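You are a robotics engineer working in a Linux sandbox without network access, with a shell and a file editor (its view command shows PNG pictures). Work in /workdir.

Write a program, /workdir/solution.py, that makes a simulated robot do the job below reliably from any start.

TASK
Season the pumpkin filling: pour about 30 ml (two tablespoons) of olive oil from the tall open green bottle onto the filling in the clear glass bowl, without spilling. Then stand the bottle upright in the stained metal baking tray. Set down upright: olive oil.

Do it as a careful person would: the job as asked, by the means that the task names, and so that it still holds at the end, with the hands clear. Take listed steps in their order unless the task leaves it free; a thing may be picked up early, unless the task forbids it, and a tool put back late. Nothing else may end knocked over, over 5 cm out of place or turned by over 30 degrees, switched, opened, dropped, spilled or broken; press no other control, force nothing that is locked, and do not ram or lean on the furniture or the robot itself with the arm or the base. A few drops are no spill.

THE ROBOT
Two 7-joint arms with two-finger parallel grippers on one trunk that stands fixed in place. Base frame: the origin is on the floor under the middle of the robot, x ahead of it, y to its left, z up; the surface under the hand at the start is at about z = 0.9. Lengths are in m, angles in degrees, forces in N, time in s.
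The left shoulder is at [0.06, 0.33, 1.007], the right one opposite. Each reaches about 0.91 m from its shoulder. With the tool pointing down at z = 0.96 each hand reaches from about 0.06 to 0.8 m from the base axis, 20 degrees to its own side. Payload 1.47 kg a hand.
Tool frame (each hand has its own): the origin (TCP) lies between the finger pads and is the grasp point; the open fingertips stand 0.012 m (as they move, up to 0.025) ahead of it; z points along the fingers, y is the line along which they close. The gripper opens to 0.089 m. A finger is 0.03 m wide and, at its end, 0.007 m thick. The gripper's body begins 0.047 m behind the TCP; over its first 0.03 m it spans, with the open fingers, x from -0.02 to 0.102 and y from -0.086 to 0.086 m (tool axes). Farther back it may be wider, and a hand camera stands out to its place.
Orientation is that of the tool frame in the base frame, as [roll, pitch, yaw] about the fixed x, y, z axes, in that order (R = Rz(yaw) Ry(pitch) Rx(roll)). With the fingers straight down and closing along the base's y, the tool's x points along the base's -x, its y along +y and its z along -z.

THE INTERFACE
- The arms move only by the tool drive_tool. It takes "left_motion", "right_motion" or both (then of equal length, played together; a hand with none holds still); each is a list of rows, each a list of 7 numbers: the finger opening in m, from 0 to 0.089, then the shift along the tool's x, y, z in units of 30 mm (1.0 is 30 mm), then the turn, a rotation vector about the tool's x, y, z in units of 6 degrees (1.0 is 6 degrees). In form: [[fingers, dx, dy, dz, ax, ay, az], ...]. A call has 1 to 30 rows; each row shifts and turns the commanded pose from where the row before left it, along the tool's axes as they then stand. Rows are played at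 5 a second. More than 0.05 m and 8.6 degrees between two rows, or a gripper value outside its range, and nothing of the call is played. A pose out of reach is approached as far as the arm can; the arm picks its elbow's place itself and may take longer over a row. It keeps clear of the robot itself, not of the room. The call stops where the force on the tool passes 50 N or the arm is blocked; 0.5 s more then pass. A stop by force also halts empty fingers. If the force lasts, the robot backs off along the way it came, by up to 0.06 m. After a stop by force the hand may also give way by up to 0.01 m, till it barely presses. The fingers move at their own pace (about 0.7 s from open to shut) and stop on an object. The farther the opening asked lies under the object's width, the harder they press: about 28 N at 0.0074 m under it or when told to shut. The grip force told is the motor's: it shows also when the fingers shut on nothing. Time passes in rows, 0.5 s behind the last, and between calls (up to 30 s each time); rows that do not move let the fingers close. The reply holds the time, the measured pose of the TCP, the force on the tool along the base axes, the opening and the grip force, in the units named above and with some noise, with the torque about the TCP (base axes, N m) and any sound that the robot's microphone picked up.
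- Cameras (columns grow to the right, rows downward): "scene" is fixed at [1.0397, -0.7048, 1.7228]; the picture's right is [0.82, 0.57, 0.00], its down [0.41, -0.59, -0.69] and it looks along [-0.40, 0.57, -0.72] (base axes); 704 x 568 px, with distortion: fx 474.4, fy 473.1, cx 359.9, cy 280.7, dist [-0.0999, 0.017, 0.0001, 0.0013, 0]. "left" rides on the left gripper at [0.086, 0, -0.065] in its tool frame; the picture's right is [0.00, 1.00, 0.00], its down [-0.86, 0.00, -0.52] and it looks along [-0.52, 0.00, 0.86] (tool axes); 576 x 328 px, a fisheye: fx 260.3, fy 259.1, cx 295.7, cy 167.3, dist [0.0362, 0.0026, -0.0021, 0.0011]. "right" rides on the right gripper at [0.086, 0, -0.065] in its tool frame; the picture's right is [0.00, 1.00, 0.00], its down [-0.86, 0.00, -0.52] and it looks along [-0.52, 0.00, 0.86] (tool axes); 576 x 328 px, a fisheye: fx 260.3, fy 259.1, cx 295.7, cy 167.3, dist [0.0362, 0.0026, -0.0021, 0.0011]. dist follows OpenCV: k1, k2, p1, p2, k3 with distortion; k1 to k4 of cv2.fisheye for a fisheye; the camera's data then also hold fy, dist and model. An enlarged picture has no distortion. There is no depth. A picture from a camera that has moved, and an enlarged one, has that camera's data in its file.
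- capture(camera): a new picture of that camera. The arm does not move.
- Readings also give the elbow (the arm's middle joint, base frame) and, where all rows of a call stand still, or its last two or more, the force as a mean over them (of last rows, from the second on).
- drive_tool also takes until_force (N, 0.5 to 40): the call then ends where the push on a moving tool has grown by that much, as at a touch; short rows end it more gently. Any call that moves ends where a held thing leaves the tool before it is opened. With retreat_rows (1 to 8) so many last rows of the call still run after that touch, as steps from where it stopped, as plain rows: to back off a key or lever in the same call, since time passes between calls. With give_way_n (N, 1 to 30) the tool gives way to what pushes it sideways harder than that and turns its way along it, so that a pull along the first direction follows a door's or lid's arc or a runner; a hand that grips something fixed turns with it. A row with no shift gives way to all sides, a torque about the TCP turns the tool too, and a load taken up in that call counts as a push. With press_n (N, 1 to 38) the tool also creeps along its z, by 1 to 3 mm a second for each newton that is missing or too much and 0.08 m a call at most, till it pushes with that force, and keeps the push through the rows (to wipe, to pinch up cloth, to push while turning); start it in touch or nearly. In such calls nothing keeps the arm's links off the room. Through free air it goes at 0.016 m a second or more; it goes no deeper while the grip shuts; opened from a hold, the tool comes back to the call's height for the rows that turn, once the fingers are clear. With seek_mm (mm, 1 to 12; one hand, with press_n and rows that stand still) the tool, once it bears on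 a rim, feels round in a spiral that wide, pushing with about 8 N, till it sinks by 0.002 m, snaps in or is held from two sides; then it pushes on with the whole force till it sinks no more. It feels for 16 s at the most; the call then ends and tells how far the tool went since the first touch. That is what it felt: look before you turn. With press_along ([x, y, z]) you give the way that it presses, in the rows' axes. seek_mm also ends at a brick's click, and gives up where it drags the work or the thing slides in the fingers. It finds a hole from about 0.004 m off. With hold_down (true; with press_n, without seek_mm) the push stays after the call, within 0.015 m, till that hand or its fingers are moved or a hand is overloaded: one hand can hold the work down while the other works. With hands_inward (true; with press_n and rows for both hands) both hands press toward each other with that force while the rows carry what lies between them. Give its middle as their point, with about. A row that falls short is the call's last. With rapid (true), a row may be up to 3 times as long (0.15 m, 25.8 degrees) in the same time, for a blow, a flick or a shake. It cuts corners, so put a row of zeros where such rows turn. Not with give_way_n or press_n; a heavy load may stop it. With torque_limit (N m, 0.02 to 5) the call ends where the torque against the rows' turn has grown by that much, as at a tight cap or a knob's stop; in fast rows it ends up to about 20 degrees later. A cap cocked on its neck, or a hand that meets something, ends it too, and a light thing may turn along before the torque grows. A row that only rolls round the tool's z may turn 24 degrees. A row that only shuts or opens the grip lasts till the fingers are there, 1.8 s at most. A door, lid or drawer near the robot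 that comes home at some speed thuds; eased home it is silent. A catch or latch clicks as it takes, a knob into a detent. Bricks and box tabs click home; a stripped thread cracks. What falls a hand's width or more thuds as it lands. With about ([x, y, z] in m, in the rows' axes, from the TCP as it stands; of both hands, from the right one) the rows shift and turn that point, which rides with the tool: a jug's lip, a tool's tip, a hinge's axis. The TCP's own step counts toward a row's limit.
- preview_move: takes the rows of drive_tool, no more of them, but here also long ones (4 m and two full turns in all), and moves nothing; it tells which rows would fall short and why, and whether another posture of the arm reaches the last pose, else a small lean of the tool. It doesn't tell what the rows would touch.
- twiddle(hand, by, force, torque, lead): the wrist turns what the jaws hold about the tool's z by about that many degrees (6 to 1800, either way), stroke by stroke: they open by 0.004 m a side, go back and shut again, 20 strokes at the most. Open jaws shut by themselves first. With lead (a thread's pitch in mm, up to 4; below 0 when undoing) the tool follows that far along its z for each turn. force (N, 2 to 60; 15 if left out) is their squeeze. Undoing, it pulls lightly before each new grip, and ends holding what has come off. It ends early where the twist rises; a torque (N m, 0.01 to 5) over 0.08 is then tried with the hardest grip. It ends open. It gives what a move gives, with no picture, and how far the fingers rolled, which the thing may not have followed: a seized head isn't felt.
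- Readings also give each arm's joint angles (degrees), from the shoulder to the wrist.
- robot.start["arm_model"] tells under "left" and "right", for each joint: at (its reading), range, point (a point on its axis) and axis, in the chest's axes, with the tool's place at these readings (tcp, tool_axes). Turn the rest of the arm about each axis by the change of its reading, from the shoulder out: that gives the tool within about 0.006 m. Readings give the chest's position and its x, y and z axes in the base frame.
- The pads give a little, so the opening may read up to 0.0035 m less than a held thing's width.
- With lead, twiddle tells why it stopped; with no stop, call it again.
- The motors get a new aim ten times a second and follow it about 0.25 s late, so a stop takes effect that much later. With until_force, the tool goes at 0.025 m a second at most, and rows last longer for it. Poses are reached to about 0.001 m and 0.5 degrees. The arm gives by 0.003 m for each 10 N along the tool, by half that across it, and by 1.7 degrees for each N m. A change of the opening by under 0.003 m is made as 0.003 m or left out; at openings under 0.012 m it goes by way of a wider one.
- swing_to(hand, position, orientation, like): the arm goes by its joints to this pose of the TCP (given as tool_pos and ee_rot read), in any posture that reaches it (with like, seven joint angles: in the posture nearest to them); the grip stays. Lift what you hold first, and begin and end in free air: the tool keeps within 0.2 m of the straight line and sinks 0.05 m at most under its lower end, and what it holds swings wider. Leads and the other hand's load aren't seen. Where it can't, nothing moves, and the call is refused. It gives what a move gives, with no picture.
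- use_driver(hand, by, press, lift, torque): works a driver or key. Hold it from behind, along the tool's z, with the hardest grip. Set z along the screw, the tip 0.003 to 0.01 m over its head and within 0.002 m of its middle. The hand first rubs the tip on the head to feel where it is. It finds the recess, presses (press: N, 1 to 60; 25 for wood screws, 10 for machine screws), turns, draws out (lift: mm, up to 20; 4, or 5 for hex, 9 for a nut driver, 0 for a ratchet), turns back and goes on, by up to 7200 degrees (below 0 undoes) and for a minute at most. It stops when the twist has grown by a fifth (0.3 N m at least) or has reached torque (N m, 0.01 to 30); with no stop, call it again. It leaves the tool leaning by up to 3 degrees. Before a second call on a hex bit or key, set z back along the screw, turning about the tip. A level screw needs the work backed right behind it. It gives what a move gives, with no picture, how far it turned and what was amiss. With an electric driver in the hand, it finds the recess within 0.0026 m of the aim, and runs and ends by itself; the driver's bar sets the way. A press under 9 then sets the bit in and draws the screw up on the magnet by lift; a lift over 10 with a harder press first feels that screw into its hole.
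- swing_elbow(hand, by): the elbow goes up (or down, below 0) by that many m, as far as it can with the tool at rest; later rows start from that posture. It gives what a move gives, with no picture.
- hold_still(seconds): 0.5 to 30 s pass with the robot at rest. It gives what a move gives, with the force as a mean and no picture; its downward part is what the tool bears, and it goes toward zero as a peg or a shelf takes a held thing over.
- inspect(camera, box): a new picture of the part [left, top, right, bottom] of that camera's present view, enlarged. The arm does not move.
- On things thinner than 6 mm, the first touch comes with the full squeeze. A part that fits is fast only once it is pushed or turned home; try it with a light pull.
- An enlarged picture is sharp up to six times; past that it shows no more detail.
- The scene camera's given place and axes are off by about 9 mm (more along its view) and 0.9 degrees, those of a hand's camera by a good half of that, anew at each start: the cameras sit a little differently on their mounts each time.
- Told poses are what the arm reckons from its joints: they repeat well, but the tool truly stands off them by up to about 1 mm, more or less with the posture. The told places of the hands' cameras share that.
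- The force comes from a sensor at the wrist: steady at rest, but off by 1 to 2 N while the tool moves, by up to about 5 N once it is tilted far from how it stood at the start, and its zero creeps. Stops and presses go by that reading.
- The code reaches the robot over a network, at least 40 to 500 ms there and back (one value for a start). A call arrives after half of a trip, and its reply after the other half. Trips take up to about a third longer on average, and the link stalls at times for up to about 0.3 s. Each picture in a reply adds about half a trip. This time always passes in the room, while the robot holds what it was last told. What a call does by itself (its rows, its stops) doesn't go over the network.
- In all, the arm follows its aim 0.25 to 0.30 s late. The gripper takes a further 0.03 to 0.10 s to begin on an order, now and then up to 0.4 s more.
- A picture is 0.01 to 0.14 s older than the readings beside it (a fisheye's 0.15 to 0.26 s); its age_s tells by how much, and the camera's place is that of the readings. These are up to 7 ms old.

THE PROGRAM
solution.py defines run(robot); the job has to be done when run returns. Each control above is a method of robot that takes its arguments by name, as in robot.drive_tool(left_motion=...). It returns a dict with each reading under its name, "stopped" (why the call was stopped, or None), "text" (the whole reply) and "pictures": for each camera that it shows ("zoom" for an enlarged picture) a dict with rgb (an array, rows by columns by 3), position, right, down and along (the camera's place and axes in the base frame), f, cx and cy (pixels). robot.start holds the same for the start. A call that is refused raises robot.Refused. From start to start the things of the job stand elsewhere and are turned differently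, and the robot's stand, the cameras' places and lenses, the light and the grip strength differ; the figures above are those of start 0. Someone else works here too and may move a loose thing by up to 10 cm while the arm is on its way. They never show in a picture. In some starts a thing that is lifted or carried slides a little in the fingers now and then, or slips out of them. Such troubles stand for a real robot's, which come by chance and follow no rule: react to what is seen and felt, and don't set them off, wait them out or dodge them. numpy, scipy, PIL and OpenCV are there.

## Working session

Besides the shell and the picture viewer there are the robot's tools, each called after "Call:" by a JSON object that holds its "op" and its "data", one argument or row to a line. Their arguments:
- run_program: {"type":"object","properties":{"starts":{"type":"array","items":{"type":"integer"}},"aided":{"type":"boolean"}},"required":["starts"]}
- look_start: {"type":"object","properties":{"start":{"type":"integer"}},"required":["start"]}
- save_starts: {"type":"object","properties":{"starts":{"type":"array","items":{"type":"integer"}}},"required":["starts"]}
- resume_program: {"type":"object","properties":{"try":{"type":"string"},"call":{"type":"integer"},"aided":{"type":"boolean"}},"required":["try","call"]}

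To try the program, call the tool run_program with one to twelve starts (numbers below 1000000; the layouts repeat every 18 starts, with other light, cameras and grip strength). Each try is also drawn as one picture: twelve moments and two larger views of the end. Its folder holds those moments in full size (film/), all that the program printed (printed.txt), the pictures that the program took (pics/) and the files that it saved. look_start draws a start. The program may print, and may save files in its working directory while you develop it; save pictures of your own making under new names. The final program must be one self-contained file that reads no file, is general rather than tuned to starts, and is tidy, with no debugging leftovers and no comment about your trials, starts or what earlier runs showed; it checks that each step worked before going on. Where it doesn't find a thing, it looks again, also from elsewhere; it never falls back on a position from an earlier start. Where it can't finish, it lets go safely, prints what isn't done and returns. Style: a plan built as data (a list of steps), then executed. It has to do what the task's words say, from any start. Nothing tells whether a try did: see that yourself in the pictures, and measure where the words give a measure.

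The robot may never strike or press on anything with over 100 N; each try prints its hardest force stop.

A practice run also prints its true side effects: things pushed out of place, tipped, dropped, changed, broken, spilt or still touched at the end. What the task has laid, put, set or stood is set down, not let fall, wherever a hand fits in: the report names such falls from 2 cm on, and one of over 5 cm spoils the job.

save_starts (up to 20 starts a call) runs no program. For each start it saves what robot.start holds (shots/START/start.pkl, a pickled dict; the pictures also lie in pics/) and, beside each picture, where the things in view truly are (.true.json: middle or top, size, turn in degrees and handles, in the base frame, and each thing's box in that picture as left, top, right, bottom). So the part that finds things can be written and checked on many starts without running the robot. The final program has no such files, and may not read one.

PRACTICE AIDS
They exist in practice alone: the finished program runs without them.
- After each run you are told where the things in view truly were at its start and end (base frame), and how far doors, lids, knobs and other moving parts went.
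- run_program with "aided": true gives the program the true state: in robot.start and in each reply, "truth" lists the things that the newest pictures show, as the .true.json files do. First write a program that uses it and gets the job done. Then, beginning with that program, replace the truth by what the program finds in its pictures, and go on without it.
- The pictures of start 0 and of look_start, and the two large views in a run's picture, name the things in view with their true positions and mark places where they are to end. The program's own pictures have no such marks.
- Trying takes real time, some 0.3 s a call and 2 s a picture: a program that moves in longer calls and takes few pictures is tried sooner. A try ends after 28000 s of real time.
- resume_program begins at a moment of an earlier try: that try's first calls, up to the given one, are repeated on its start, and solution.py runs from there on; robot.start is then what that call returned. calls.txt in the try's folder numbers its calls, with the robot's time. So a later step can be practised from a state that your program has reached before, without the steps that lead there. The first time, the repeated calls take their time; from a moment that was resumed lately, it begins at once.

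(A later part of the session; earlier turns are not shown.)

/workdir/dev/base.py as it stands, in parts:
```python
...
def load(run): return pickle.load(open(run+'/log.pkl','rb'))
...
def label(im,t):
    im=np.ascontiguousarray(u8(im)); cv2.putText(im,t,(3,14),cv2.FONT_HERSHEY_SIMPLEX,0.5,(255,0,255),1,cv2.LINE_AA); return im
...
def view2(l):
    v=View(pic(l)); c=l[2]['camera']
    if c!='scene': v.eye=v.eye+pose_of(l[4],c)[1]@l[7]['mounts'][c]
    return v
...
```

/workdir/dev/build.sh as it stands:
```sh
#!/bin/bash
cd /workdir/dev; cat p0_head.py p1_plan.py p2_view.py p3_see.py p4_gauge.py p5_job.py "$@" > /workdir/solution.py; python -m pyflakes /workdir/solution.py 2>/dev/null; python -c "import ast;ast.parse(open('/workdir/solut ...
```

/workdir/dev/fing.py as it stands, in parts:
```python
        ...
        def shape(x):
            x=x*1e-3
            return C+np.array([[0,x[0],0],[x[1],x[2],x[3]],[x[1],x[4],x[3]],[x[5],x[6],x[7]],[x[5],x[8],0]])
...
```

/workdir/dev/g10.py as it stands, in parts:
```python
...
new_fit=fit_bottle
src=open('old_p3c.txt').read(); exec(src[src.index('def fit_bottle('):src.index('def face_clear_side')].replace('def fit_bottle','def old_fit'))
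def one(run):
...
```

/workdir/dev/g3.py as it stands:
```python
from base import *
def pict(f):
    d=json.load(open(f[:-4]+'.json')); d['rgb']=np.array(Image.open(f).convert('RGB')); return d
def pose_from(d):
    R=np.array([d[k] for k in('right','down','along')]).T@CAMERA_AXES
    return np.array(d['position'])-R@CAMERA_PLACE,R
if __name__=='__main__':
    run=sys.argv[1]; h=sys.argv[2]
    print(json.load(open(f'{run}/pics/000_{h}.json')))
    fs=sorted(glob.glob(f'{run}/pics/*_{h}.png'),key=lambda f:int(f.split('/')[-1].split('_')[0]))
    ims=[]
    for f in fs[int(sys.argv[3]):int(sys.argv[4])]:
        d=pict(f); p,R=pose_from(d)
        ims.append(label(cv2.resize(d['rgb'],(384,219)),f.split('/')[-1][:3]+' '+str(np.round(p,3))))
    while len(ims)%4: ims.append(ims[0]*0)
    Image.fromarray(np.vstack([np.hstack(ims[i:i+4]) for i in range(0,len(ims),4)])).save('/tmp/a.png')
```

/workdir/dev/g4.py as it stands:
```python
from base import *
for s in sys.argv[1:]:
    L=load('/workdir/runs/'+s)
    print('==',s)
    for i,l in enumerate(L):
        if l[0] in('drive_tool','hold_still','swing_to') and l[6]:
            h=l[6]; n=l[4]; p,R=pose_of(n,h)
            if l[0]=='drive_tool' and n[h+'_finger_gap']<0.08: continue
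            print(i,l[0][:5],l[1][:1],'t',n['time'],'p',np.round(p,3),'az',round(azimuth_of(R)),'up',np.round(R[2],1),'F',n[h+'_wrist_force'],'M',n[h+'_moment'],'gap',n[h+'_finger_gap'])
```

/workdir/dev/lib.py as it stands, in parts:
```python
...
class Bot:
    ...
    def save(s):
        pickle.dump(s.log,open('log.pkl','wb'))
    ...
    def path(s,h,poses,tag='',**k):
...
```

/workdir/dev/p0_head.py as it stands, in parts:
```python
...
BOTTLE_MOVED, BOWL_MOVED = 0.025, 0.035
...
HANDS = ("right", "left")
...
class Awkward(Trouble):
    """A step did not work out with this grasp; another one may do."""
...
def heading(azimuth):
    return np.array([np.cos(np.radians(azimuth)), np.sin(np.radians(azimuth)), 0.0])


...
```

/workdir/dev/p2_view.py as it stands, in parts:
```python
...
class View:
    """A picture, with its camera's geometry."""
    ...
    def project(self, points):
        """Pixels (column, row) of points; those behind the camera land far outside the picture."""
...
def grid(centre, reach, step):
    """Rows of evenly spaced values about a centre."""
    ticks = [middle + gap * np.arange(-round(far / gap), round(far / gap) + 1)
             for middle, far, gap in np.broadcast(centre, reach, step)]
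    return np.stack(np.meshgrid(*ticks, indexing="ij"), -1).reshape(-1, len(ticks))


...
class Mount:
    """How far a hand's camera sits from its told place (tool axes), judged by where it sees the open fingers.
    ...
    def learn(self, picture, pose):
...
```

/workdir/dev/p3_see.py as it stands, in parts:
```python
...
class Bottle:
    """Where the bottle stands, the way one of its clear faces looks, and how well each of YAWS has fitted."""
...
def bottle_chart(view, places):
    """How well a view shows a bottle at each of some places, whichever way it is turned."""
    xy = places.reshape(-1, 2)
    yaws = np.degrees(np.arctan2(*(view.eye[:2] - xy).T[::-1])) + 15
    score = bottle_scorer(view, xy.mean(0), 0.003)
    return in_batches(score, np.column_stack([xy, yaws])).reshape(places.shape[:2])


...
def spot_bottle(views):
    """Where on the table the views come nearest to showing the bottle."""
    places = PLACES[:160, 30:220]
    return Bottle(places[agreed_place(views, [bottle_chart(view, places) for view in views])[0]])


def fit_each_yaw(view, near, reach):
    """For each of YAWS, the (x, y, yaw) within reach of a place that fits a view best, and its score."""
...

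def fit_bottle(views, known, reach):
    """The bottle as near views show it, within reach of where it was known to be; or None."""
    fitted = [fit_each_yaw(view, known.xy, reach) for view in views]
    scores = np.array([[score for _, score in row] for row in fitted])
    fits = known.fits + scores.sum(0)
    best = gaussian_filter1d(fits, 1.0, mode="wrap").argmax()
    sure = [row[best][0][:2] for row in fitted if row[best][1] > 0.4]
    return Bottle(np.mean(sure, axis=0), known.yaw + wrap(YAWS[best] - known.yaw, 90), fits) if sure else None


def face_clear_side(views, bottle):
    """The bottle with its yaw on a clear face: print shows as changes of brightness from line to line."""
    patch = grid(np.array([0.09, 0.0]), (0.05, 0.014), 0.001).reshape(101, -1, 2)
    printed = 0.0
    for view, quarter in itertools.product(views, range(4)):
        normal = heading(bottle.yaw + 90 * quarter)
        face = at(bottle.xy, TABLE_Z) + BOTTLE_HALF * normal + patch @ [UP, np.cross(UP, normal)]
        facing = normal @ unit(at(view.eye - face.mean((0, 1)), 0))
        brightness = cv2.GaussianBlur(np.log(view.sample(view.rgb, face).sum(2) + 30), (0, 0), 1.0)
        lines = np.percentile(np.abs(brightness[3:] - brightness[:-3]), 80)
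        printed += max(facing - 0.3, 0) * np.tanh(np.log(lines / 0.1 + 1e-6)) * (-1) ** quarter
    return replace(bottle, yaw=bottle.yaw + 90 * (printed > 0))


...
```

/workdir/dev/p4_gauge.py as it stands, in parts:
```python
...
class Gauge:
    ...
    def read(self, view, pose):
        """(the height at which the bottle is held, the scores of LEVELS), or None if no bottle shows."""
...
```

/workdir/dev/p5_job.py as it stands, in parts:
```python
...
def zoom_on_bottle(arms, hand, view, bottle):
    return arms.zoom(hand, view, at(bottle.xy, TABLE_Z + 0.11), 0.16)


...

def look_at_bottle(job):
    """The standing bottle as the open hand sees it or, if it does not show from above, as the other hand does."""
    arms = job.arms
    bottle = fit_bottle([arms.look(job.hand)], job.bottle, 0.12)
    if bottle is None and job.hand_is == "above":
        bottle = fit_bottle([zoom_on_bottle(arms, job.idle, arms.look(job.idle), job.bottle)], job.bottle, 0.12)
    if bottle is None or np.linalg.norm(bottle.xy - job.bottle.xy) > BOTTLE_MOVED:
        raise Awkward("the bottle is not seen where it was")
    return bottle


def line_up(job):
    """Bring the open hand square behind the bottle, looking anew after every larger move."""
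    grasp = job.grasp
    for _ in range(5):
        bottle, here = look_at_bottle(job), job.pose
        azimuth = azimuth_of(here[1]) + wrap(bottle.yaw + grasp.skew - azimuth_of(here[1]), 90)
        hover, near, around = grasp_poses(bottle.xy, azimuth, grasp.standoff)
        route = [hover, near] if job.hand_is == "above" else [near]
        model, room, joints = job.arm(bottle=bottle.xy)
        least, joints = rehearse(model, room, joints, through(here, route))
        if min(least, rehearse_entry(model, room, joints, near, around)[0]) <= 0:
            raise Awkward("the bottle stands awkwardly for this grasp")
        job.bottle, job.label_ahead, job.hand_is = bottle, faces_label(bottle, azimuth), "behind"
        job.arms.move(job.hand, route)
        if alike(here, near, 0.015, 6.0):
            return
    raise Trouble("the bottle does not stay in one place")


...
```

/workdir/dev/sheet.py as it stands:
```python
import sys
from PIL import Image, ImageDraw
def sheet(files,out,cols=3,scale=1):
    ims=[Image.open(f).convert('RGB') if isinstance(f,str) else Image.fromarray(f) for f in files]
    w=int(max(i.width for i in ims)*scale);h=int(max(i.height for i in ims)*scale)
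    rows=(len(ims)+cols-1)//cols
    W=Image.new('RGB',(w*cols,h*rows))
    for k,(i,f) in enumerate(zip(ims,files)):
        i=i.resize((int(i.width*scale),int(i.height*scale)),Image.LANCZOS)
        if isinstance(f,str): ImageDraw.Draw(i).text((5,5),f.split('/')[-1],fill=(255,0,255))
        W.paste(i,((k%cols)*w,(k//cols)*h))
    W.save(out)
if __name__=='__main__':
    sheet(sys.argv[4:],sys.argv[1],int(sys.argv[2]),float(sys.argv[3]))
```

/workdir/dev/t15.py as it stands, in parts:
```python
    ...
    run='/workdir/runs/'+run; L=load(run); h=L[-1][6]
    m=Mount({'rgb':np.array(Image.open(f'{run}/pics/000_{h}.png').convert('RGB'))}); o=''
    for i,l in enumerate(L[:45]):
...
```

Call:
{"op": "run_program", "data": {
  "starts": [425],
  "aided": true
}}

```text
start 425: the program ran to its end; ended at 236 s after 159 calls; force stops 0; side effects: none; picture: runs/034_start425/film.png
truly, at the start (base frame, m): olive oil bottle middle [0.215, -0.009, 1.044], turned 108.0 degrees; glass mixing bowl middle [0.703, 0.102, 0.951], turned -90.0 degrees; baking tray top [0.685, -0.289, 0.902], turned -97.0 degrees; lid middle [0.4, -0.3, 0.91], turned -90.0 degrees
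truly, at the end (base frame, m): olive oil bottle middle [0.679, -0.278, 1.046], turned -154.0 degrees; glass mixing bowl middle [0.703, 0.102, 0.951], turned -90.0 degrees; baking tray top [0.685, -0.289, 0.902], turned -97.0 degrees; stained baking tray middle [0.685, -0.289, 0.912], turned -97.0 degrees; burnt pumpkin scrap middle [0.796, -0.168, 0.904], turned -98.0 degrees; lid middle [0.4, -0.3, 0.91], turned -90.0 degrees; pumpkin filling middle [0.698, 0.101, 0.932]
Could not lift the bottle: the bottle has slipped from the grip.
Could not lift the bottle: the bottle has slid 20 mm down in the fingers.
Could not lift the bottle: the bottle has slipped from the grip.
Could not lift the bottle: the bottle has slid 20 mm down in the fingers.
L 153.0 m 0.41 n 13 held 125 label
L 145.0 m 0.35 n 1 held 126 label
Tipped to 87.3 degrees: 24 ml poured so far.
L 142.8 m 0.38 n 1 held 138 label
Tipped to 86.6 degrees: 30 ml poured so far.
Done: about 30 ml poured, and the bottle stands in the tray.
t 236.3 left
```

```bash
cd /workdir/dev; python g4.py 034_start425 | cut -c1-150 | grep hold_; ./build.sh aid2.py
```

```text
17 hold_ ['grip_bottle'] t 30.7 p [ 0.215 -0.01   1.025] az -162 up [ 1. -0. -0.] F [-5.7, -0.8, -1.4] M [-0.06, 0.25, 0.1] gap 0.0887
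21 hold_ ['lift_bottle'] t 36.8 p [ 0.215 -0.009  1.071] az -162 up [ 1. -0. -0.] F [-6.2, 0.5, 2.6] M [-0.02, 0.25, 0.09] gap 0.0612
24 hold_ ['release'] t 39.3 p [ 0.215 -0.009  1.071] az -162 up [ 1. -0. -0.] F [-6.5, 0.5, 2.5] M [-0.02, 0.26, 0.12] gap 0.0612
32 hold_ ['grip_bottle'] t 49.2 p [ 0.215 -0.012  1.024] az -156 up [ 1.  0. -0.] F [-6.2, -0.8, -1.1] M [-0.05, 0.2, 0.22] gap 0.0887
36 hold_ ['lift_bottle'] t 55.5 p [ 0.215 -0.011  1.069] az -156 up [1. 0. 0.] F [-6.0, -0.9, -8.1] M [-0.07, 0.22, 0.19] gap 0.0612
39 hold_ ['release'] t 58.0 p [ 0.215 -0.011  1.069] az -156 up [1. 0. 0.] F [-6.0, -0.8, -8.0] M [-0.06, 0.22, 0.2] gap 0.0612
42 hold_ ['release'] t 63.6 p [ 0.215 -0.011  1.045] az -156 up [1. 0. 0.] F [-6.1, 0.0, -1.5] M [-0.1, 0.19, 0.23] gap 0.0612
50 hold_ ['grip_bottle'] t 74.3 p [ 0.215 -0.012  1.025] az -153 up [ 1. -0.  0.] F [-6.2, -0.6, -1.4] M [-0.08, 0.26, 0.29] gap 0.0887
54 hold_ ['lift_bottle'] t 80.3 p [ 0.215 -0.012  1.07 ] az -153 up [ 1.  0. -0.] F [-6.1, -0.7, -8.0] M [-0.06, 0.22, 0.27] gap 0.0612
57 hold_ ['release'] t 82.9 p [ 0.215 -0.012  1.07 ] az -153 up [ 1.  0. -0.] F [-6.2, -0.9, -8.2] M [-0.07, 0.24, 0.25] gap 0.0612
58 hold_ ['release'] t 84.2 p [ 0.215 -0.012  1.07 ] az -153 up [ 1.  0. -0.] F [-6.1, -0.9, -8.0] M [-0.05, 0.21, 0.25] gap 0.0612
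61 hold_ ['release'] t 89.4 p [ 0.215 -0.012  1.06 ] az -153 up [ 1.  0. -0.] F [-6.5, -0.6, -1.6] M [-0.08, 0.15, 0.22] gap 0.0612
69 hold_ ['grip_bottle'] t 100.0 p [ 0.214 -0.016  1.025] az -147 up [ 1. -0. -0.] F [-6.0, -0.8, -0.7] M [-0.03, 0.16, 0.32] gap 0.0887
73 hold_ ['lift_bottle'] t 105.5 p [ 0.213 -0.016  1.07 ] az -147 up [1. 0. 0.] F [-6.1, -0.9, -7.6] M [-0.05, 0.18, 0.32] gap 0.0612
76 hold_ ['release'] t 108.0 p [ 0.213 -0.016  1.07 ] az -147 up [1. 0. 0.] F [-5.9, -0.7, -7.7] M [-0.06, 0.19, 0.35] gap 0.0612
79 hold_ ['release'] t 113.5 p [ 0.213 -0.016  1.045] az -147 up [ 1. -0.  0.] F [-6.8, -0.3, -1.0] M [-0.05, 0.13, 0.36] gap 0.0612
87 hold_ ['grip_bottle'] t 123.9 p [ 0.214 -0.016  1.025] az -144 up [ 1. -0. -0.] F [-5.9, -0.6, -0.5] M [-0.02, 0.15, 0.39] gap 0.0887
91 hold_ ['lift_bottle'] t 129.3 p [ 0.214 -0.016  1.07 ] az -144 up [1. 0. 0.] F [-6.1, -0.6, -7.6] M [-0.05, 0.17, 0.4] gap 0.0615
93 hold_ ['carry_to_bowl'] t 131.3 p [ 0.214 -0.016  1.07 ] az -144 up [1. 0. 0.] F [-5.9, -0.7, -7.6] M [-0.04, 0.17, 0.37] gap 0.0615
99 hold_ ['carry_to_bowl'] t 141.8 p [0.349 0.063 1.07 ] az -125 up [1. 0. 0.] F [-5.3, -0.9, -6.7] M [0.06, 0.09, 0.51] gap 0.0615
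105 hold_ ['carry_to_bowl'] t 152.1 p [0.484 0.143 1.071] az -106 up [ 1. -0. -0.] F [-4.3, -0.7, -5.6] M [0.21, 0.04, 0.53] gap 0.0615
111 hold_ ['carry_to_bowl'] t 156.9 p [0.502 0.152 1.071] az -104 up [ 1. -0.  0.] F [-4.4, -0.9, -5.2] M [0.28, 0.03, 0.55] gap 0.0615
119 hold_ ['pour'] t 170.9 p [0.5   0.156 1.07 ] az -104 up [1. 0. 0.] F [-4.2, -0.6, -5.1] M [0.27, 0.04, 0.54] gap 0.0615
121 hold_ ['pour'] t 172.9 p [0.5   0.156 1.07 ] az -104 up [1. 0. 0.] F [-4.3, -0.7, -5.1] M [0.26, 0.04, 0.55] gap 0.0615
129 hold_ ['pour'] t 187.2 p [0.502 0.15  1.071] az -104 up [ 1.  0. -0.] F [-4.2, -0.6, -4.9] M [0.28, 0.02, 0.53] gap 0.0612
135 hold_ ['carry_to_tray'] t 198.3 p [ 0.53  -0.006  1.084] az -92 up [1. 0. 0.] F [-3.1, -0.9, -4.1] M [0.41, 0.08, 0.42] gap 0.0612
138 hold_ ['carry_to_tray'] t 207.3 p [ 0.576 -0.152  1.083] az -80 up [ 1.  0. -0.] F [-2.3, -0.8, -3.5] M [0.5, 0.16, 0.33] gap 0.0612
141 hold_ ['carry_to_tray'] t 215.8 p [ 0.668 -0.266  1.084] az -66 up [ 1.  0. -0.] F [-1.3, -0.6, -2.7] M [0.56, 0.31, 0.21] gap 0.0612
144 hold_ ['carry_to_tray'] t 219.1 p [ 0.68  -0.28   1.087] az -64 up [ 1. -0. -0.] F [-1.2, -0.7, -2.2] M [0.63, 0.36, 0.2] gap 0.0612
148 hold_ ['set_down'] t 222.1 p [ 0.68  -0.28   1.086] az -64 up [ 1. -0. -0.] F [-1.1, -0.7, -2.3] M [0.62, 0.35, 0.19] gap 0.0612
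151 hold_ ['set_down'] t 228.4 p [ 0.68  -0.28   1.044] az -64 up [1. 0. 0.] F [-1.1, -0.8, 3.4] M [0.58, 0.39, 0.18] gap 0.0612
1426 /workdir/solution.py
```

```bash
cd /workdir/dev; ./build.sh; cp ../solution.py cand_v5.py; awk 'length>120' ../solution.py
```

```text
1392 /workdir/solution.py
```

Call:
{"op": "run_program", "data": {
  "starts": [504,505,506,507,508,509,510,511,512,513,514,515]
}}

```text
start 504: the program ran to its end; ended at 121 s after 81 calls; force stops 0; side effects: none; picture: runs/035_start504/film.png
truly, at the start (base frame, m): olive oil bottle middle [0.439, 0.095, 1.044], turned 38.0 degrees; glass mixing bowl middle [0.753, 0.102, 0.951], turned -90.0 degrees; baking tray top [0.739, -0.26, 0.902], turned -89.0 degrees; lid middle [0.45, -0.3, 0.91], turned -90.0 degrees
truly, at the end (base frame, m): olive oil bottle middle [0.749, -0.233, 1.046], turned -22.0 degrees; glass mixing bowl middle [0.753, 0.102, 0.951], turned -90.0 degrees; baking tray top [0.739, -0.26, 0.902], turned -89.0 degrees; stained baking tray middle [0.739, -0.26, 0.912], turned -89.0 degrees; burnt pumpkin scrap middle [0.832, -0.126, 0.904], turned -90.0 degrees; lid middle [0.45, -0.3, 0.91], turned -90.0 degrees; pumpkin filling middle [0.748, 0.101, 0.932]
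Tipped to 84.9 degrees: 22 ml poured so far.
Tipped to 84.4 degrees: 30 ml poured so far.
Done: about 30 ml poured, and the bottle stands in the tray.

start 505: the program ran to its end; ended at 142 s after 103 calls; force stops 0; side effects: none; picture: runs/035_start505/film.png
truly, at the start (base frame, m): olive oil bottle middle [0.492, 0.035, 1.044], turned -174.0 degrees; glass mixing bowl middle [0.717, 0.091, 0.951], turned 10.0 degrees; baking tray top [0.716, -0.306, 0.902], turned 91.0 degrees; lid middle [0.4, -0.3, 0.91], turned -90.0 degrees; pumpkin filling middle [0.718, 0.087, 0.932]
truly, at the end (base frame, m): olive oil bottle middle [0.719, -0.314, 1.046], turned 166.0 degrees; glass mixing bowl middle [0.717, 0.091, 0.951], turned 10.0 degrees; baking tray top [0.716, -0.306, 0.902], turned 91.0 degrees; stained baking tray middle [0.716, -0.306, 0.912], turned 91.0 degrees; burnt pumpkin scrap middle [0.621, -0.44, 0.904], turned 90.0 degrees; lid middle [0.4, -0.3, 0.91], turned -90.0 degrees; piece of pasta dough middle [0.569, -0.58, 0.916]
Could not lift the bottle: the bottle has slipped from the grip.
Tipped to 85.7 degrees: 22 ml poured so far.
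Tipped to 85.2 degrees: 32 ml poured so far.
Done: about 32 ml poured, and the bottle stands in the tray.

start 506: the program ran to its end; ended at 130 s after 82 calls; force stops 0; side effects: none; picture: runs/035_start506/film.png
truly, at the start (base frame, m): olive oil bottle middle [0.289, -0.074, 1.044], turned -75.0 degrees; glass mixing bowl middle [0.703, 0.052, 0.951], turned -90.0 degrees; baking tray top [0.689, -0.31, 0.902], turned -89.0 degrees; lid middle [0.4, -0.35, 0.91], turned -90.0 degrees; right table drawer middle [0.429, -0.25, 0.778], slid to 0.0 (shut 0.0, open 0.36)
truly, at the end (base frame, m): olive oil bottle middle [0.69, -0.321, 1.046], turned -117.0 degrees; glass mixing bowl middle [0.703, 0.052, 0.951], turned -90.0 degrees; baking tray top [0.689, -0.31, 0.902], turned -89.0 degrees; stained baking tray middle [0.689, -0.31, 0.912], turned -89.0 degrees; piece of pasta dough middle [0.569, -0.63, 0.916]; piece of pasta dough middle [0.688, -0.645, 0.917]; lid middle [0.4, -0.35, 0.91], turned -90.0 degrees; burnt pumpkin scrap middle [0.782, -0.176, 0.904], turned -90.0 degrees; tablespoon middle [0.925, -0.31, 0.909], turned -86.0 degrees; egg middle [0.816, -0.668, 0.928], turned 107.0 degrees; piece of pasta dough middle [0.573, -0.733, 0.916]; piece of pasta dough middle [0.682, -0.739, 0.917]; china egg rest middle [0.815, -0.7, 0.907], turned -90.0 degrees; right table drawer middle [0.429, -0.25, 0.778], slid to 0.0 (shut 0.0, open 0.36); fork middle [0.985, -0.32, 0.911], turned -93.0 degrees; ramekin middle [0.94, -0.61, 0.923], turned -90.0 degrees
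truly, parts that move: right table drawer slides from 0 (shut) to 360 (open) mm: 0 at the start, 0 to 0 on the way, 0 at the end
Tipped to 85.6 degrees: 24 ml poured so far.
Tipped to 84.9 degrees: 32 ml poured so far.
Done: about 32 ml poured, and the bottle stands in the tray.

start 507: the program ran to its end; ended at 133 s after 83 calls; force stops 0; side effects: none; picture: runs/035_start507/film.png
truly, at the start (base frame, m): olive oil bottle middle [0.325, -0.011, 1.044], turned -122.0 degrees; glass mixing bowl middle [0.703, 0.052, 0.951], turned -90.0 degrees; baking tray top [0.689, -0.31, 0.902], turned -89.0 degrees; lid middle [0.4, -0.35, 0.91], turned -90.0 degrees
truly, at the end (base frame, m): olive oil bottle middle [0.669, -0.302, 1.046], turned -61.0 degrees; glass mixing bowl middle [0.703, 0.052, 0.951], turned -90.0 degrees; stained baking tray middle [0.689, -0.31, 0.912], turned -89.0 degrees; burnt pumpkin scrap middle [0.782, -0.176, 0.904], turned -90.0 degrees; lid middle [0.4, -0.35, 0.91], turned -90.0 degrees; pumpkin filling middle [0.698, 0.051, 0.932]
Tipped to 87.2 degrees: 19 ml poured so far.
Tipped to 86.9 degrees: 30 ml poured so far.
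Done: about 30 ml poured, and the bottle stands in the tray.

start 508: the program ran to its end; ended at 150 s after 84 calls; force stops 0; side effects: none; picture: runs/035_start508/film.png
truly, at the start (base frame, m): olive oil bottle middle [0.434, -0.065, 1.044], turned 70.0 degrees; glass mixing bowl middle [0.703, 0.102, 0.951], turned -90.0 degrees; baking tray top [0.689, -0.26, 0.902], turned -89.0 degrees; lid middle [0.4, -0.3, 0.91], turned -90.0 degrees
truly, at the end (base frame, m): olive oil bottle middle [0.674, -0.257, 1.046], turned 70.0 degrees; glass mixing bowl middle [0.703, 0.102, 0.951], turned -90.0 degrees; stained baking tray middle [0.689, -0.26, 0.912], turned -89.0 degrees; piece of pasta dough middle [0.569, -0.58, 0.916]; piece of pasta dough middle [0.688, -0.595, 0.917]; lid middle [0.4, -0.3, 0.91], turned -90.0 degrees; egg middle [0.816, -0.618, 0.928], turned 107.0 degrees; burnt pumpkin scrap middle [0.782, -0.126, 0.904], turned -90.0 degrees
Tipped to 85.8 degrees: 21 ml poured so far.
Tipped to 85.3 degrees: 30 ml poured so far.
Done: about 30 ml poured, and the bottle stands in the tray.

start 509: the program ran to its end; ended at 139 s after 71 calls; force stops 0; side effects: none; picture: runs/035_start509/film.png
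truly, at the start (base frame, m): olive oil bottle middle [0.496, 0.082, 1.044], turned -114.0 degrees; glass mixing bowl middle [0.703, 0.102, 0.951], turned -90.0 degrees; baking tray top [0.689, -0.26, 0.902], turned -89.0 degrees; lid middle [0.4, -0.3, 0.91], turned -90.0 degrees
truly, at the end (base frame, m): olive oil bottle middle [0.665, -0.242, 1.046], turned -114.0 degrees; glass mixing bowl middle [0.703, 0.102, 0.951], turned -90.0 degrees; baking tray top [0.689, -0.26, 0.902], turned -89.0 degrees; stained baking tray middle [0.689, -0.26, 0.912], turned -89.0 degrees; lid middle [0.4, -0.3, 0.91], turned -90.0 degrees; piece of pasta dough middle [0.569, -0.58, 0.916]; piece of pasta dough middle [0.688, -0.595, 0.917]; burnt pumpkin scrap middle [0.782, -0.126, 0.904], turned -90.0 degrees
Tipped to 88.9 degrees: 21 ml poured so far.
Tipped to 88.4 degrees: 31 ml poured so far.
Done: about 31 ml poured, and the bottle stands in the tray.

start 510: the program ran to its end; ended at 159 s after 91 calls; force stops 0; side effects: none; picture: runs/035_start510/film.png
truly, at the start (base frame, m): olive oil bottle middle [0.261, -0.146, 1.044], turned 72.0 degrees; glass mixing bowl middle [0.703, 0.152, 0.951], turned -90.0 degrees; baking tray top [0.689, -0.21, 0.902], turned -89.0 degrees; lid middle [0.4, -0.25, 0.91], turned -90.0 degrees
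truly, at the end (base frame, m): olive oil bottle middle [0.674, -0.207, 1.046], turned 112.0 degrees; glass mixing bowl middle [0.703, 0.152, 0.951], turned -90.0 degrees; baking tray top [0.689, -0.21, 0.902], turned -89.0 degrees; stained baking tray middle [0.689, -0.21, 0.912], turned -89.0 degrees; burnt pumpkin scrap middle [0.782, -0.076, 0.904], turned -90.0 degrees; pumpkin filling middle [0.698, 0.151, 0.932]; lid middle [0.4, -0.25, 0.91], turned -90.0 degrees; pasta machine crank middle [0.238, -0.702, 0.978], turned to 0.0 degrees (shut 0.0, open 360.0); pasta machine geared roller middle [0.275, -0.729, 0.998], turned to 0.0 degrees (shut 0.0, open 360.0)
truly, parts that move: pasta machine crank turns from 0 (shut) to 360 (open) degrees: 0 at the start, 0 to 0 on the way, 0 at the end; pasta machine geared roller turns from 0 (shut) to 360 (open) degrees: 0 at the start, 0 to 0 on the way, 0 at the end
Tipped to 86.0 degrees: 21 ml poured so far.
Tipped to 85.5 degrees: 32 ml poured so far.
Done: about 32 ml poured, and the bottle stands in the tray.

start 511: the program ran to its end; ended at 114 s after 76 calls; force stops 0; side effects: none; picture: runs/035_start511/film.png
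truly, at the start (base frame, m): olive oil bottle middle [0.242, 0.03, 1.044], turned -43.0 degrees; glass mixing bowl middle [0.655, 0.158, 0.951], turned 90.0 degrees; baking tray top [0.689, -0.21, 0.902], turned -89.0 degrees; lid middle [0.4, -0.25, 0.91], turned -90.0 degrees; pumpkin filling middle [0.659, 0.158, 0.932]; stained baking tray middle [0.689, -0.21, 0.912], turned -89.0 degrees
truly, at the end (base frame, m): olive oil bottle middle [0.686, -0.196, 1.046], turned -103.0 degrees; glass mixing bowl middle [0.655, 0.158, 0.951], turned 90.0 degrees; baking tray top [0.689, -0.21, 0.902], turned -89.0 degrees; stained baking tray middle [0.689, -0.21, 0.912], turned -89.0 degrees; piece of pasta dough middle [0.689, -0.544, 0.917]; piece of pasta dough middle [0.569, -0.53, 0.916]; lid middle [0.4, -0.25, 0.91], turned -90.0 degrees; burnt pumpkin scrap middle [0.782, -0.076, 0.904], turned -90.0 degrees; tablespoon middle [0.925, -0.21, 0.909], turned -86.0 degrees; egg middle [0.816, -0.567, 0.928], turned 107.0 degrees
truly, parts that move: pasta machine crank turns from 0 (shut) to 360 (open) degrees: 0 at the start, 0 to 0 on the way, 0 at the end
Tipped to 86.9 degrees: 18 ml poured so far.
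Tipped to 86.6 degrees: 33 ml poured so far.
Done: about 33 ml poured, and the bottle stands in the tray.

start 512: the program ran to its end; ended at 167 s after 82 calls; force stops 0; side effects: none; picture: runs/035_start512/film.png
truly, at the start (base frame, m): olive oil bottle middle [0.495, 0.026, 1.044], turned 66.0 degrees; glass mixing bowl middle [0.683, 0.105, 0.951], turned -3.0 degrees; baking tray top [0.739, -0.26, 0.902], turned -89.0 degrees; lid middle [0.45, -0.3, 0.91], turned -90.0 degrees
truly, at the end (base frame, m): olive oil bottle middle [0.74, -0.264, 1.046], turned 84.0 degrees; glass mixing bowl middle [0.683, 0.105, 0.951], turned -3.0 degrees; baking tray top [0.739, -0.26, 0.902], turned -89.0 degrees; stained baking tray middle [0.739, -0.26, 0.912], turned -89.0 degrees; piece of pasta dough middle [0.738, -0.595, 0.917]; piece of pasta dough middle [0.619, -0.58, 0.916]; tablespoon middle [0.975, -0.26, 0.909], turned -86.0 degrees; burnt pumpkin scrap middle [0.832, -0.126, 0.904], turned -90.0 degrees; egg middle [0.866, -0.618, 0.928], turned 107.0 degrees; lid middle [0.45, -0.3, 0.91], turned -90.0 degrees; piece of pasta dough middle [0.732, -0.689, 0.917]; china egg rest middle [0.865, -0.65, 0.907], turned -90.0 degrees; fork middle [1.035, -0.27, 0.911], turned -93.0 degrees; ramekin middle [0.99, -0.56, 0.923], turned -90.0 degrees; piece of pasta dough middle [0.623, -0.683, 0.916]; egg middle [0.866, -0.69, 0.928], turned 107.0 degrees
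Tipped to 87.1 degrees: 18 ml poured so far.
Tipped to 86.8 degrees: 29 ml poured so far.
Done: about 29 ml poured, and the bottle stands in the tray.

start 513: the program ran to its end; ended at 196 s after 131 calls; force stops 0; side effects: none; picture: runs/035_start513/film.png
truly, at the start (base frame, m): olive oil bottle middle [0.472, -0.309, 1.044], turned -104.0 degrees; glass mixing bowl middle [0.703, 0.052, 0.951], turned -90.0 degrees; baking tray top [0.689, -0.31, 0.902], turned -89.0 degrees; lid middle [0.4, -0.35, 0.91], turned -90.0 degrees
truly, at the end (base frame, m): olive oil bottle middle [0.676, -0.316, 1.046], turned -126.0 degrees; glass mixing bowl middle [0.703, 0.052, 0.951], turned -90.0 degrees; baking tray top [0.689, -0.31, 0.902], turned -89.0 degrees; stained baking tray middle [0.689, -0.31, 0.912], turned -89.0 degrees; lid middle [0.4, -0.35, 0.91], turned -90.0 degrees; piece of pasta dough middle [0.569, -0.63, 0.916]
Could not line up with the bottle: the bottle is not seen where it was.
Could not line up with the bottle: the bottle is not seen where it was.
Could not line up with the bottle: the bottle is not seen where it was.
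Tipped to 85.7 degrees: 16 ml poured so far.
Tipped to 85.6 degrees: 28 ml poured so far.
Done: about 28 ml poured, and the bottle stands in the tray.

start 514: the program ran to its end; ended at 127 s after 81 calls; force stops 0; side effects: none; picture: runs/035_start514/film.png
truly, at the start (base frame, m): olive oil bottle middle [0.471, -0.116, 1.044], turned -106.0 degrees; glass mixing bowl middle [0.753, 0.102, 0.951], turned -90.0 degrees; baking tray top [0.739, -0.26, 0.902], turned -89.0 degrees; lid middle [0.45, -0.3, 0.91], turned -90.0 degrees
truly, at the end (base frame, m): olive oil bottle middle [0.736, -0.262, 1.046], turned -106.0 degrees; glass mixing bowl middle [0.753, 0.102, 0.951], turned -90.0 degrees; baking tray top [0.739, -0.26, 0.902], turned -89.0 degrees; stained baking tray middle [0.739, -0.26, 0.912], turned -89.0 degrees; piece of pasta dough middle [0.619, -0.58, 0.916]; piece of pasta dough middle [0.738, -0.595, 0.917]; lid middle [0.45, -0.3, 0.91], turned -90.0 degrees; egg middle [0.866, -0.618, 0.928], turned 107.0 degrees; burnt pumpkin scrap middle [0.832, -0.126, 0.904], turned -90.0 degrees; tablespoon middle [0.975, -0.26, 0.909], turned -86.0 degrees
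Tipped to 88.1 degrees: 20 ml poured so far.
Tipped to 87.6 degrees: 28 ml poured so far.
Done: about 28 ml poured, and the bottle stands in the tray.

start 515: the program ran to its end; ended at 129 s after 78 calls; force stops 0; side effects: none; picture: runs/035_start515/film.png
truly, at the start (base frame, m): olive oil bottle middle [0.215, -0.009, 1.044], turned 108.0 degrees; glass mixing bowl middle [0.703, 0.102, 0.951], turned -90.0 degrees; baking tray top [0.685, -0.289, 0.902], turned -97.0 degrees; lid middle [0.4, -0.3, 0.91], turned -90.0 degrees
truly, at the end (base frame, m): olive oil bottle middle [0.68, -0.292, 1.046], turned 67.0 degrees; glass mixing bowl middle [0.703, 0.102, 0.951], turned -90.0 degrees; baking tray top [0.685, -0.289, 0.902], turned -97.0 degrees; stained baking tray middle [0.685, -0.289, 0.912], turned -97.0 degrees; piece of pasta dough middle [0.569, -0.58, 0.916]; piece of pasta dough middle [0.688, -0.595, 0.917]; lid middle [0.4, -0.3, 0.91], turned -90.0 degrees; egg middle [0.816, -0.618, 0.928], turned 107.0 degrees; piece of pasta dough middle [0.573, -0.683, 0.916]; piece of pasta dough middle [0.682, -0.689, 0.917]; burnt pumpkin scrap middle [0.796, -0.168, 0.904], turned -98.0 degrees
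Tipped to 87.3 degrees: 23 ml poured so far.
Tipped to 86.6 degrees: 31 ml poured so far.
Done: about 31 ml poured, and the bottle stands in the tray.
```

```bash
cd /workdir/dev; cp cand_v5.py good_v5.py; R=/workdir/runs/035_start513; head -62 $R/calls.txt | awk '{printf "%s:%s ",$1,$4}'; echo; ls $R/pics | grep png | head -50 | tr '\n' ' '; python - <<'E'
from g3 import *
R='/workdir/runs/035_start513'
fs=sorted(glob.glob(R+'/pics/*.png'))[3:23]
ims=[]
for f in fs:
    d=pict(f); v=View(d); im=d['rgb'].copy()
    for z in(0.9,1.04,1.188):
        p=v.project(np.array([0.472,-0.309,z])); cv2.circle(im,tuple(int(x) for x in p),4,(255,0,0),1)
    s=min(384/im.shape[1],260/im.shape[0]); im=cv2.resize(im,None,fx=s,fy=s,interpolation=cv2.INTER_AREA)
    c=np.zeros((260,384,3),np.uint8); c[:im.shape[0],:im.shape[1]]=im[:260,:384]; ims.append(label(c,f.split('/')[-1]))
Image.fromarray(np.vstack([np.hstack(ims[i:i+4]) for i in range(0,20,4)])).save('/tmp/a.png')
E
```

```text
1:drive_tool 2:drive_tool 3:drive_tool 4:capture 5:capture 6:capture 7:inspect 8:inspect 9:inspect 10:inspect 11:swing_to 12:swing_to 13:swing_to 14:capture 15:swing_to 16:swing_to 17:swing_to 18:drive_tool 19:drive_tool 20:capture 21:capture 22:capture 23:inspect 24:inspect 25:inspect 26:inspect 27:swing_to 28:swing_to 29:capture 30:swing_to 31:swing_to 32:drive_tool 33:drive_tool 34:capture 35:capture 36:capture 37:inspect 38:inspect 39:inspect 40:inspect 41:swing_to 42:swing_to 43:capture 44:swing_to 45:swing_to 46:drive_tool 47:drive_tool 48:capture 49:capture 50:capture 51:inspect 52:inspect 53:inspect 54:inspect 55:swing_to 56:capture 57:drive_tool 58:capture 59:drive_tool 60:drive_tool 61:hold_still 62:drive_tool 
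000_left.png 000_right.png 000_scene.png 006_scene.png 007_right.png 008_left.png 009_zoom.png 010_zoom.png 011_zoom.png 012_zoom.png 017_right.png 025_scene.png 026_right.png 027_left.png 028_zoom.png 029_zoom.png 030_zoom.png 031_zoom.png 035_left.png 041_scene.png 042_right.png 043_left.png 044_zoom.png 045_zoom.png 046_zoom.png 047_zoom.png 051_left.png 057_scene.png 058_right.png 059_left.png 060_zoom.png 061_zoom.png 062_zoom.png 063_zoom.png 066_right.png 068_right.png 074_right.png 078_right.png 080_right.png 081_scene.png 082_left.png 083_zoom.png 087_right.png 088_scene.png 089_left.png 090_zoom.png 094_right.png 095_scene.png 096_left.png 097_zoom.png 
```

View /tmp/a.png

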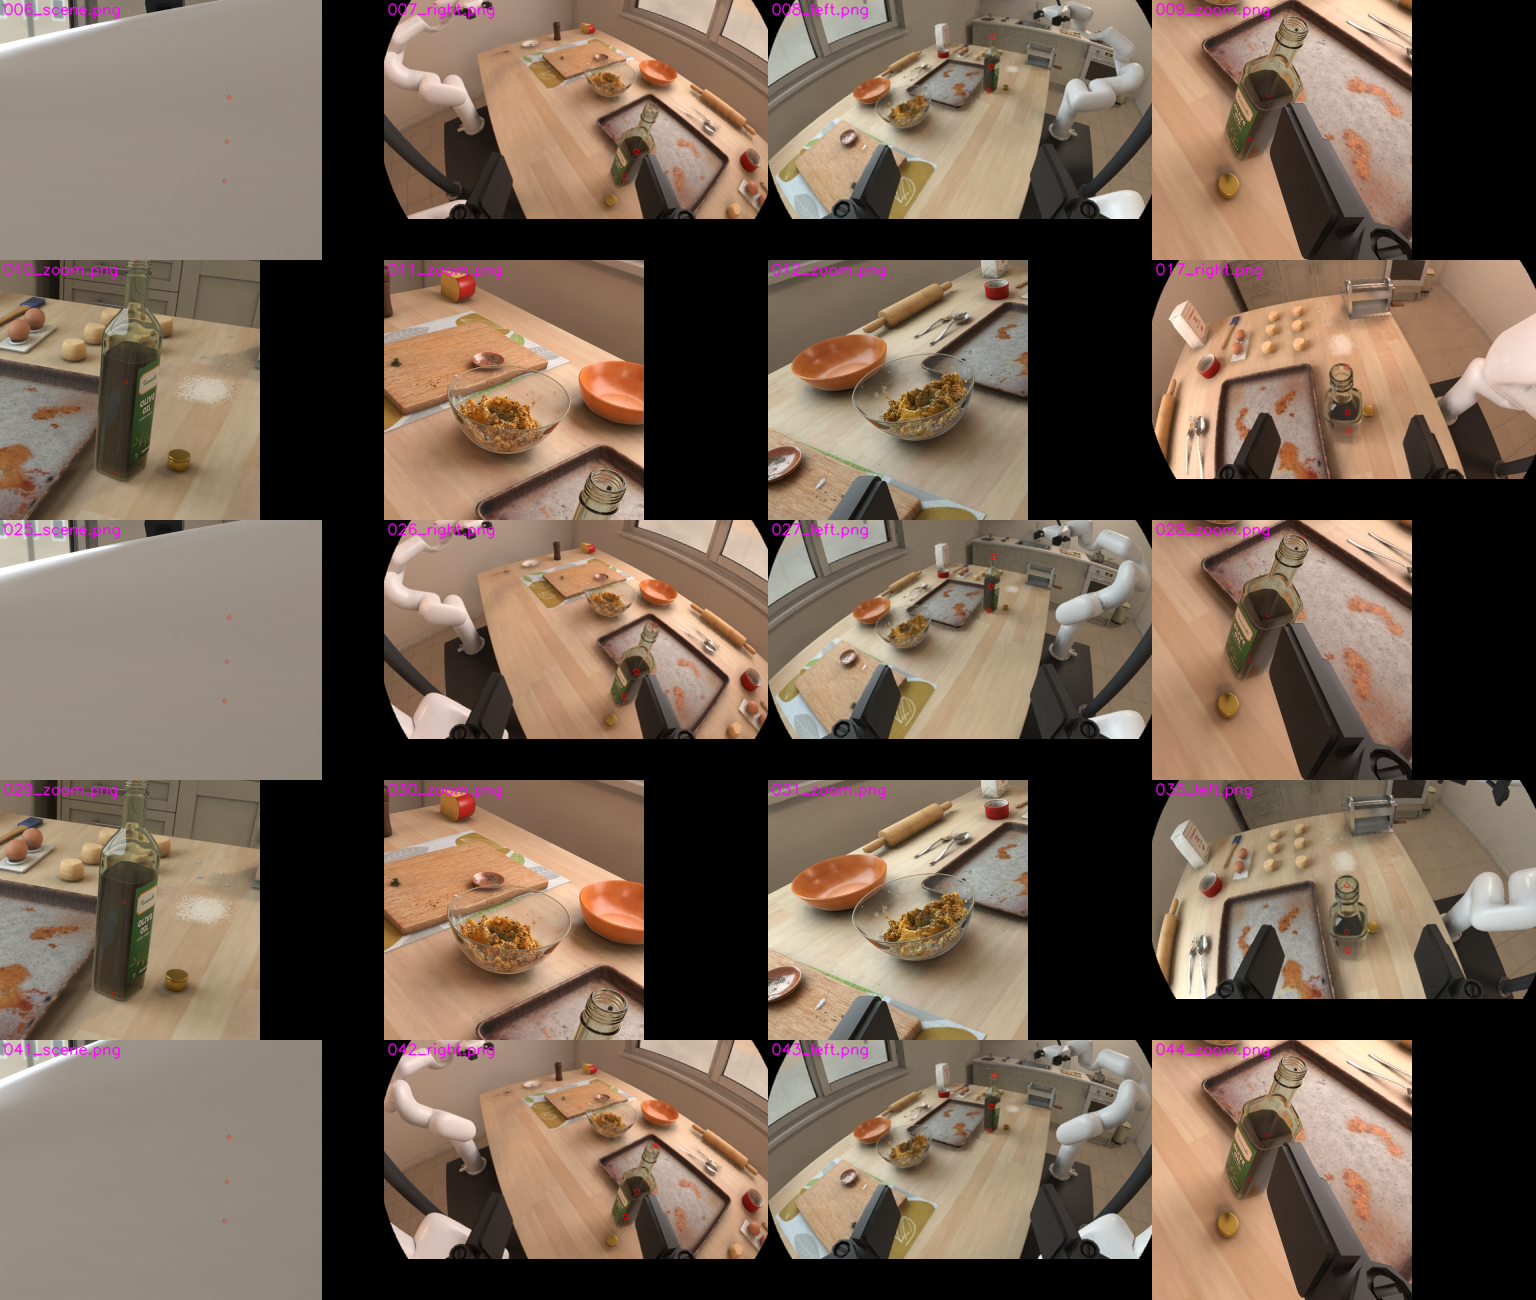

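```bash
cd /workdir/dev; cat > g11.py <<'E'
from g3 import *
new_fit=fit_bottle
src=open('old_p3c.txt').read(); exec(src[src.index('def fit_bottle('):src.index('def face_clear_side')].replace('def fit_bottle','def old_fit'))
R='/workdir/runs/035_start513/pics/'; true=np.array([0.472,-0.309])
M={h:Mount(pict(R+f'000_{h}.png')) for h in HANDS}
def look(n):
    d=pict(R+n+'.png'); v=View(d); h=n[4:]
    if h in HANDS:
        p=pose_from(d); M[h].learn(d,p); v.eye+=p[1]@M[h].offset; v.off=p[1]@M[h].offset
    return v
for ns,zs,hv in ((('006_scene','007_right','008_left'),('009_zoom','010_zoom'),'017_right'),(('025_scene','026_right','027_left'),('028_zoom','029_zoom'),'035_left'),(('041_scene','042_right','043_left'),('044_zoom','045_zoom'),'051_left'),(('057_scene','058_right','059_left'),('060_zoom','061_zoom'),'066_right')):
    vs=[look(n) for n in ns]; rough=spot_bottle(vs); Z=[look(z) for z in zs]
    for z,v in zip(Z,vs[1:]): z.eye+=v.off
    print('rough',np.round(1000*(rough.xy-true)),{h:np.round(1000*M[h].offset,1) for h in HANDS})
    h=look(hv)
    for f in(old_fit,new_fit):
        b=f(Z,rough,0.03); print('  ',f.__name__,'zoom',np.round(1000*(b.xy-true)),[ (lambda q: q and np.round(1000*(q.xy-true)))(f([z],rough,0.03)) for z in Z],end=' ')
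        c=f([h],b,0.12); print('hover',c and np.round(1000*(c.xy-true)),c and round((c.fits-b.fits).max(),2))
    print('   near only',max((s,tuple(np.round(1000*(r[:2]-true)))) for r,s in fit_each_yaw(h,b.xy,0.02)))
    off=grid(np.zeros(2),0.12,0.004); ch=bottle_chart(h,b.xy+off[None])[0]; m=np.linalg.norm(off,axis=1)<0.02
    print('   chart near',ch[m].max().round(2),'far',ch[~m].max().round(2),np.round(1000*(b.xy+off[~m][ch[~m].argmax()]-true)))
E
python g11.py
```

```text
rough [ 3. -6.] {'right': array([4.2, 5.8, 3.6]), 'left': array([-4.2,  0. ,  4.4])}
   old_fit zoom [-2. -2.] [array([-3.,  3.]), array([-2., -8.])] hover [-14. -62.] 0.46
   fit_bottle zoom [-2. -2.] [array([-3.,  3.]), array([-2., -8.])] hover [-14. -62.] 0.46
   near only (np.float64(0.3288995465102302), (np.float64(9.0), np.float64(-3.0)))
   chart near 0.42 far 0.53 [-14. -62.]
rough [-2. -1.] {'right': array([4.6, 5.6, 2.6]), 'left': array([-4.2,  0. ,  4.4])}
   old_fit zoom [-2. -3.] [array([-3.,  2.]), array([-1., -7.])] hover [-23. -67.] 0.48
   fit_bottle zoom [-2. -3.] [array([-3.,  2.]), array([-1., -7.])] hover [-23. -67.] 0.48
   near only (np.float64(0.35940013632557866), (np.float64(-0.0), np.float64(-7.0)))
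   chart near 0.47 far 0.55 [-22. -67.]
rough [-2. -1.] {'right': array([4.6, 5.6, 2.6]), 'left': array([-4.4,  0. ,  4.4])}
   old_fit zoom [-1. -2.] [array([-3.,  2.]), array([ 0., -7.])] hover [-23. -67.] 0.46
   fit_bottle zoom [-1. -2.] [array([-3.,  2.]), array([ 0., -7.])] hover [-23. -67.] 0.46
   near only (np.float64(0.3917735629254379), (np.float64(1.0), np.float64(-8.0)))
   chart near 0.45 far 0.54 [-21. -66.]
rough [-2. -1.] {'right': array([4.6, 5.6, 2.6]), 'left': array([-4.4,  0. ,  4.4])}
   old_fit zoom [-1. -2.] [array([-3.,  2.]), array([ 0., -7.])] hover [-0.  6.] 0.58
   fit_bottle zoom [-1. -2.] [array([-3.,  2.]), array([ 0., -7.])] hover [-0.  6.] 0.58
   near only (np.float64(0.5823023973913332), (np.float64(2.0), np.float64(8.0)))
   chart near 0.58 far 0.56 [ 3. 18.]
```

```bash
cd /workdir/dev; python - <<'E'
p=open('p5_job.py').read()
old=p[p.index('def look_at_bottle(job):'):p.index('def line_up(job):')]
new='''def look_at_bottle(job):
    """The standing bottle as the open hand sees it or, as it shows poorly from above, as the other hand does."""
    def unmoved(view):
        seen = fit_bottle([view], job.bottle, 0.12)
        return seen if seen and np.linalg.norm(seen.xy - job.bottle.xy) < BOTTLE_MOVED else None

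    bottle = unmoved(job.arms.look(job.hand))
    if bottle is None and job.hand_is == "above":
        bottle = unmoved(zoom_on_bottle(job.arms, job.idle, job.arms.look(job.idle), job.bottle))
    if bottle is None:
        raise Awkward("the bottle is not seen where it was")
    return bottle


'''
open('p5_job.py','w').write(p.replace(old,new))
E
cat > g12.py <<'E'
from base import *
from multiprocessing import Pool
def one(run):
    L=load(run); out=[]; rng=np.random.default_rng(len(L))
    if len(L[0])<8: return []
    z=[(i,l) for i,l in enumerate(L[:10]) if l[0]=='inspect'][:2]
    t=L[9][5].get('olive oil bottle')
    if not t: return []
    true=np.array(t['centre'][:2])
    for i,l in z:
        v=view2(l)
        for k in range(5):
            d=0.004 if k==0 else rng.uniform(0.04,0.10); known=true+d*heading(rng.uniform(0,360))[:2]
            b=fit_bottle([v],Bottle(known),0.12)
            out.append((k>0,d,np.linalg.norm(b.xy-known) if b else np.nan,np.linalg.norm(b.xy-true) if b else np.nan))
    return out
if __name__=='__main__':
    rs=[r for r in sorted(glob.glob('/workdir/runs/0*_start*')) if os.path.exists(r+'/log.pkl') and int(r.split('/')[-1][:3])>=11]
    with Pool(2) as p: A=np.array(sum(p.map(one,rs),[]))
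    for m in(0,1):
        B=A[A[:,0]==m]; print('moved' if m else 'unmoved',len(B),'confirmed',(B[:,2]<0.025).sum(),'none',np.isnan(B[:,2]).sum(),'found true',(B[:,3]<0.02).sum())
    print(A[(A[:,0]==1)&(A[:,2]<0.025)].round(3))
E
timeout 570 python g12.py
```

```text
unmoved 156 confirmed 156 none 0 found true 156
moved 624 confirmed 0 none 0 found true 624
[]
```

```bash
cd /workdir/dev; ./build.sh; cp ../solution.py cand_v6.py; awk 'length>120' ../solution.py
```

```text
1395 /workdir/solution.py
```

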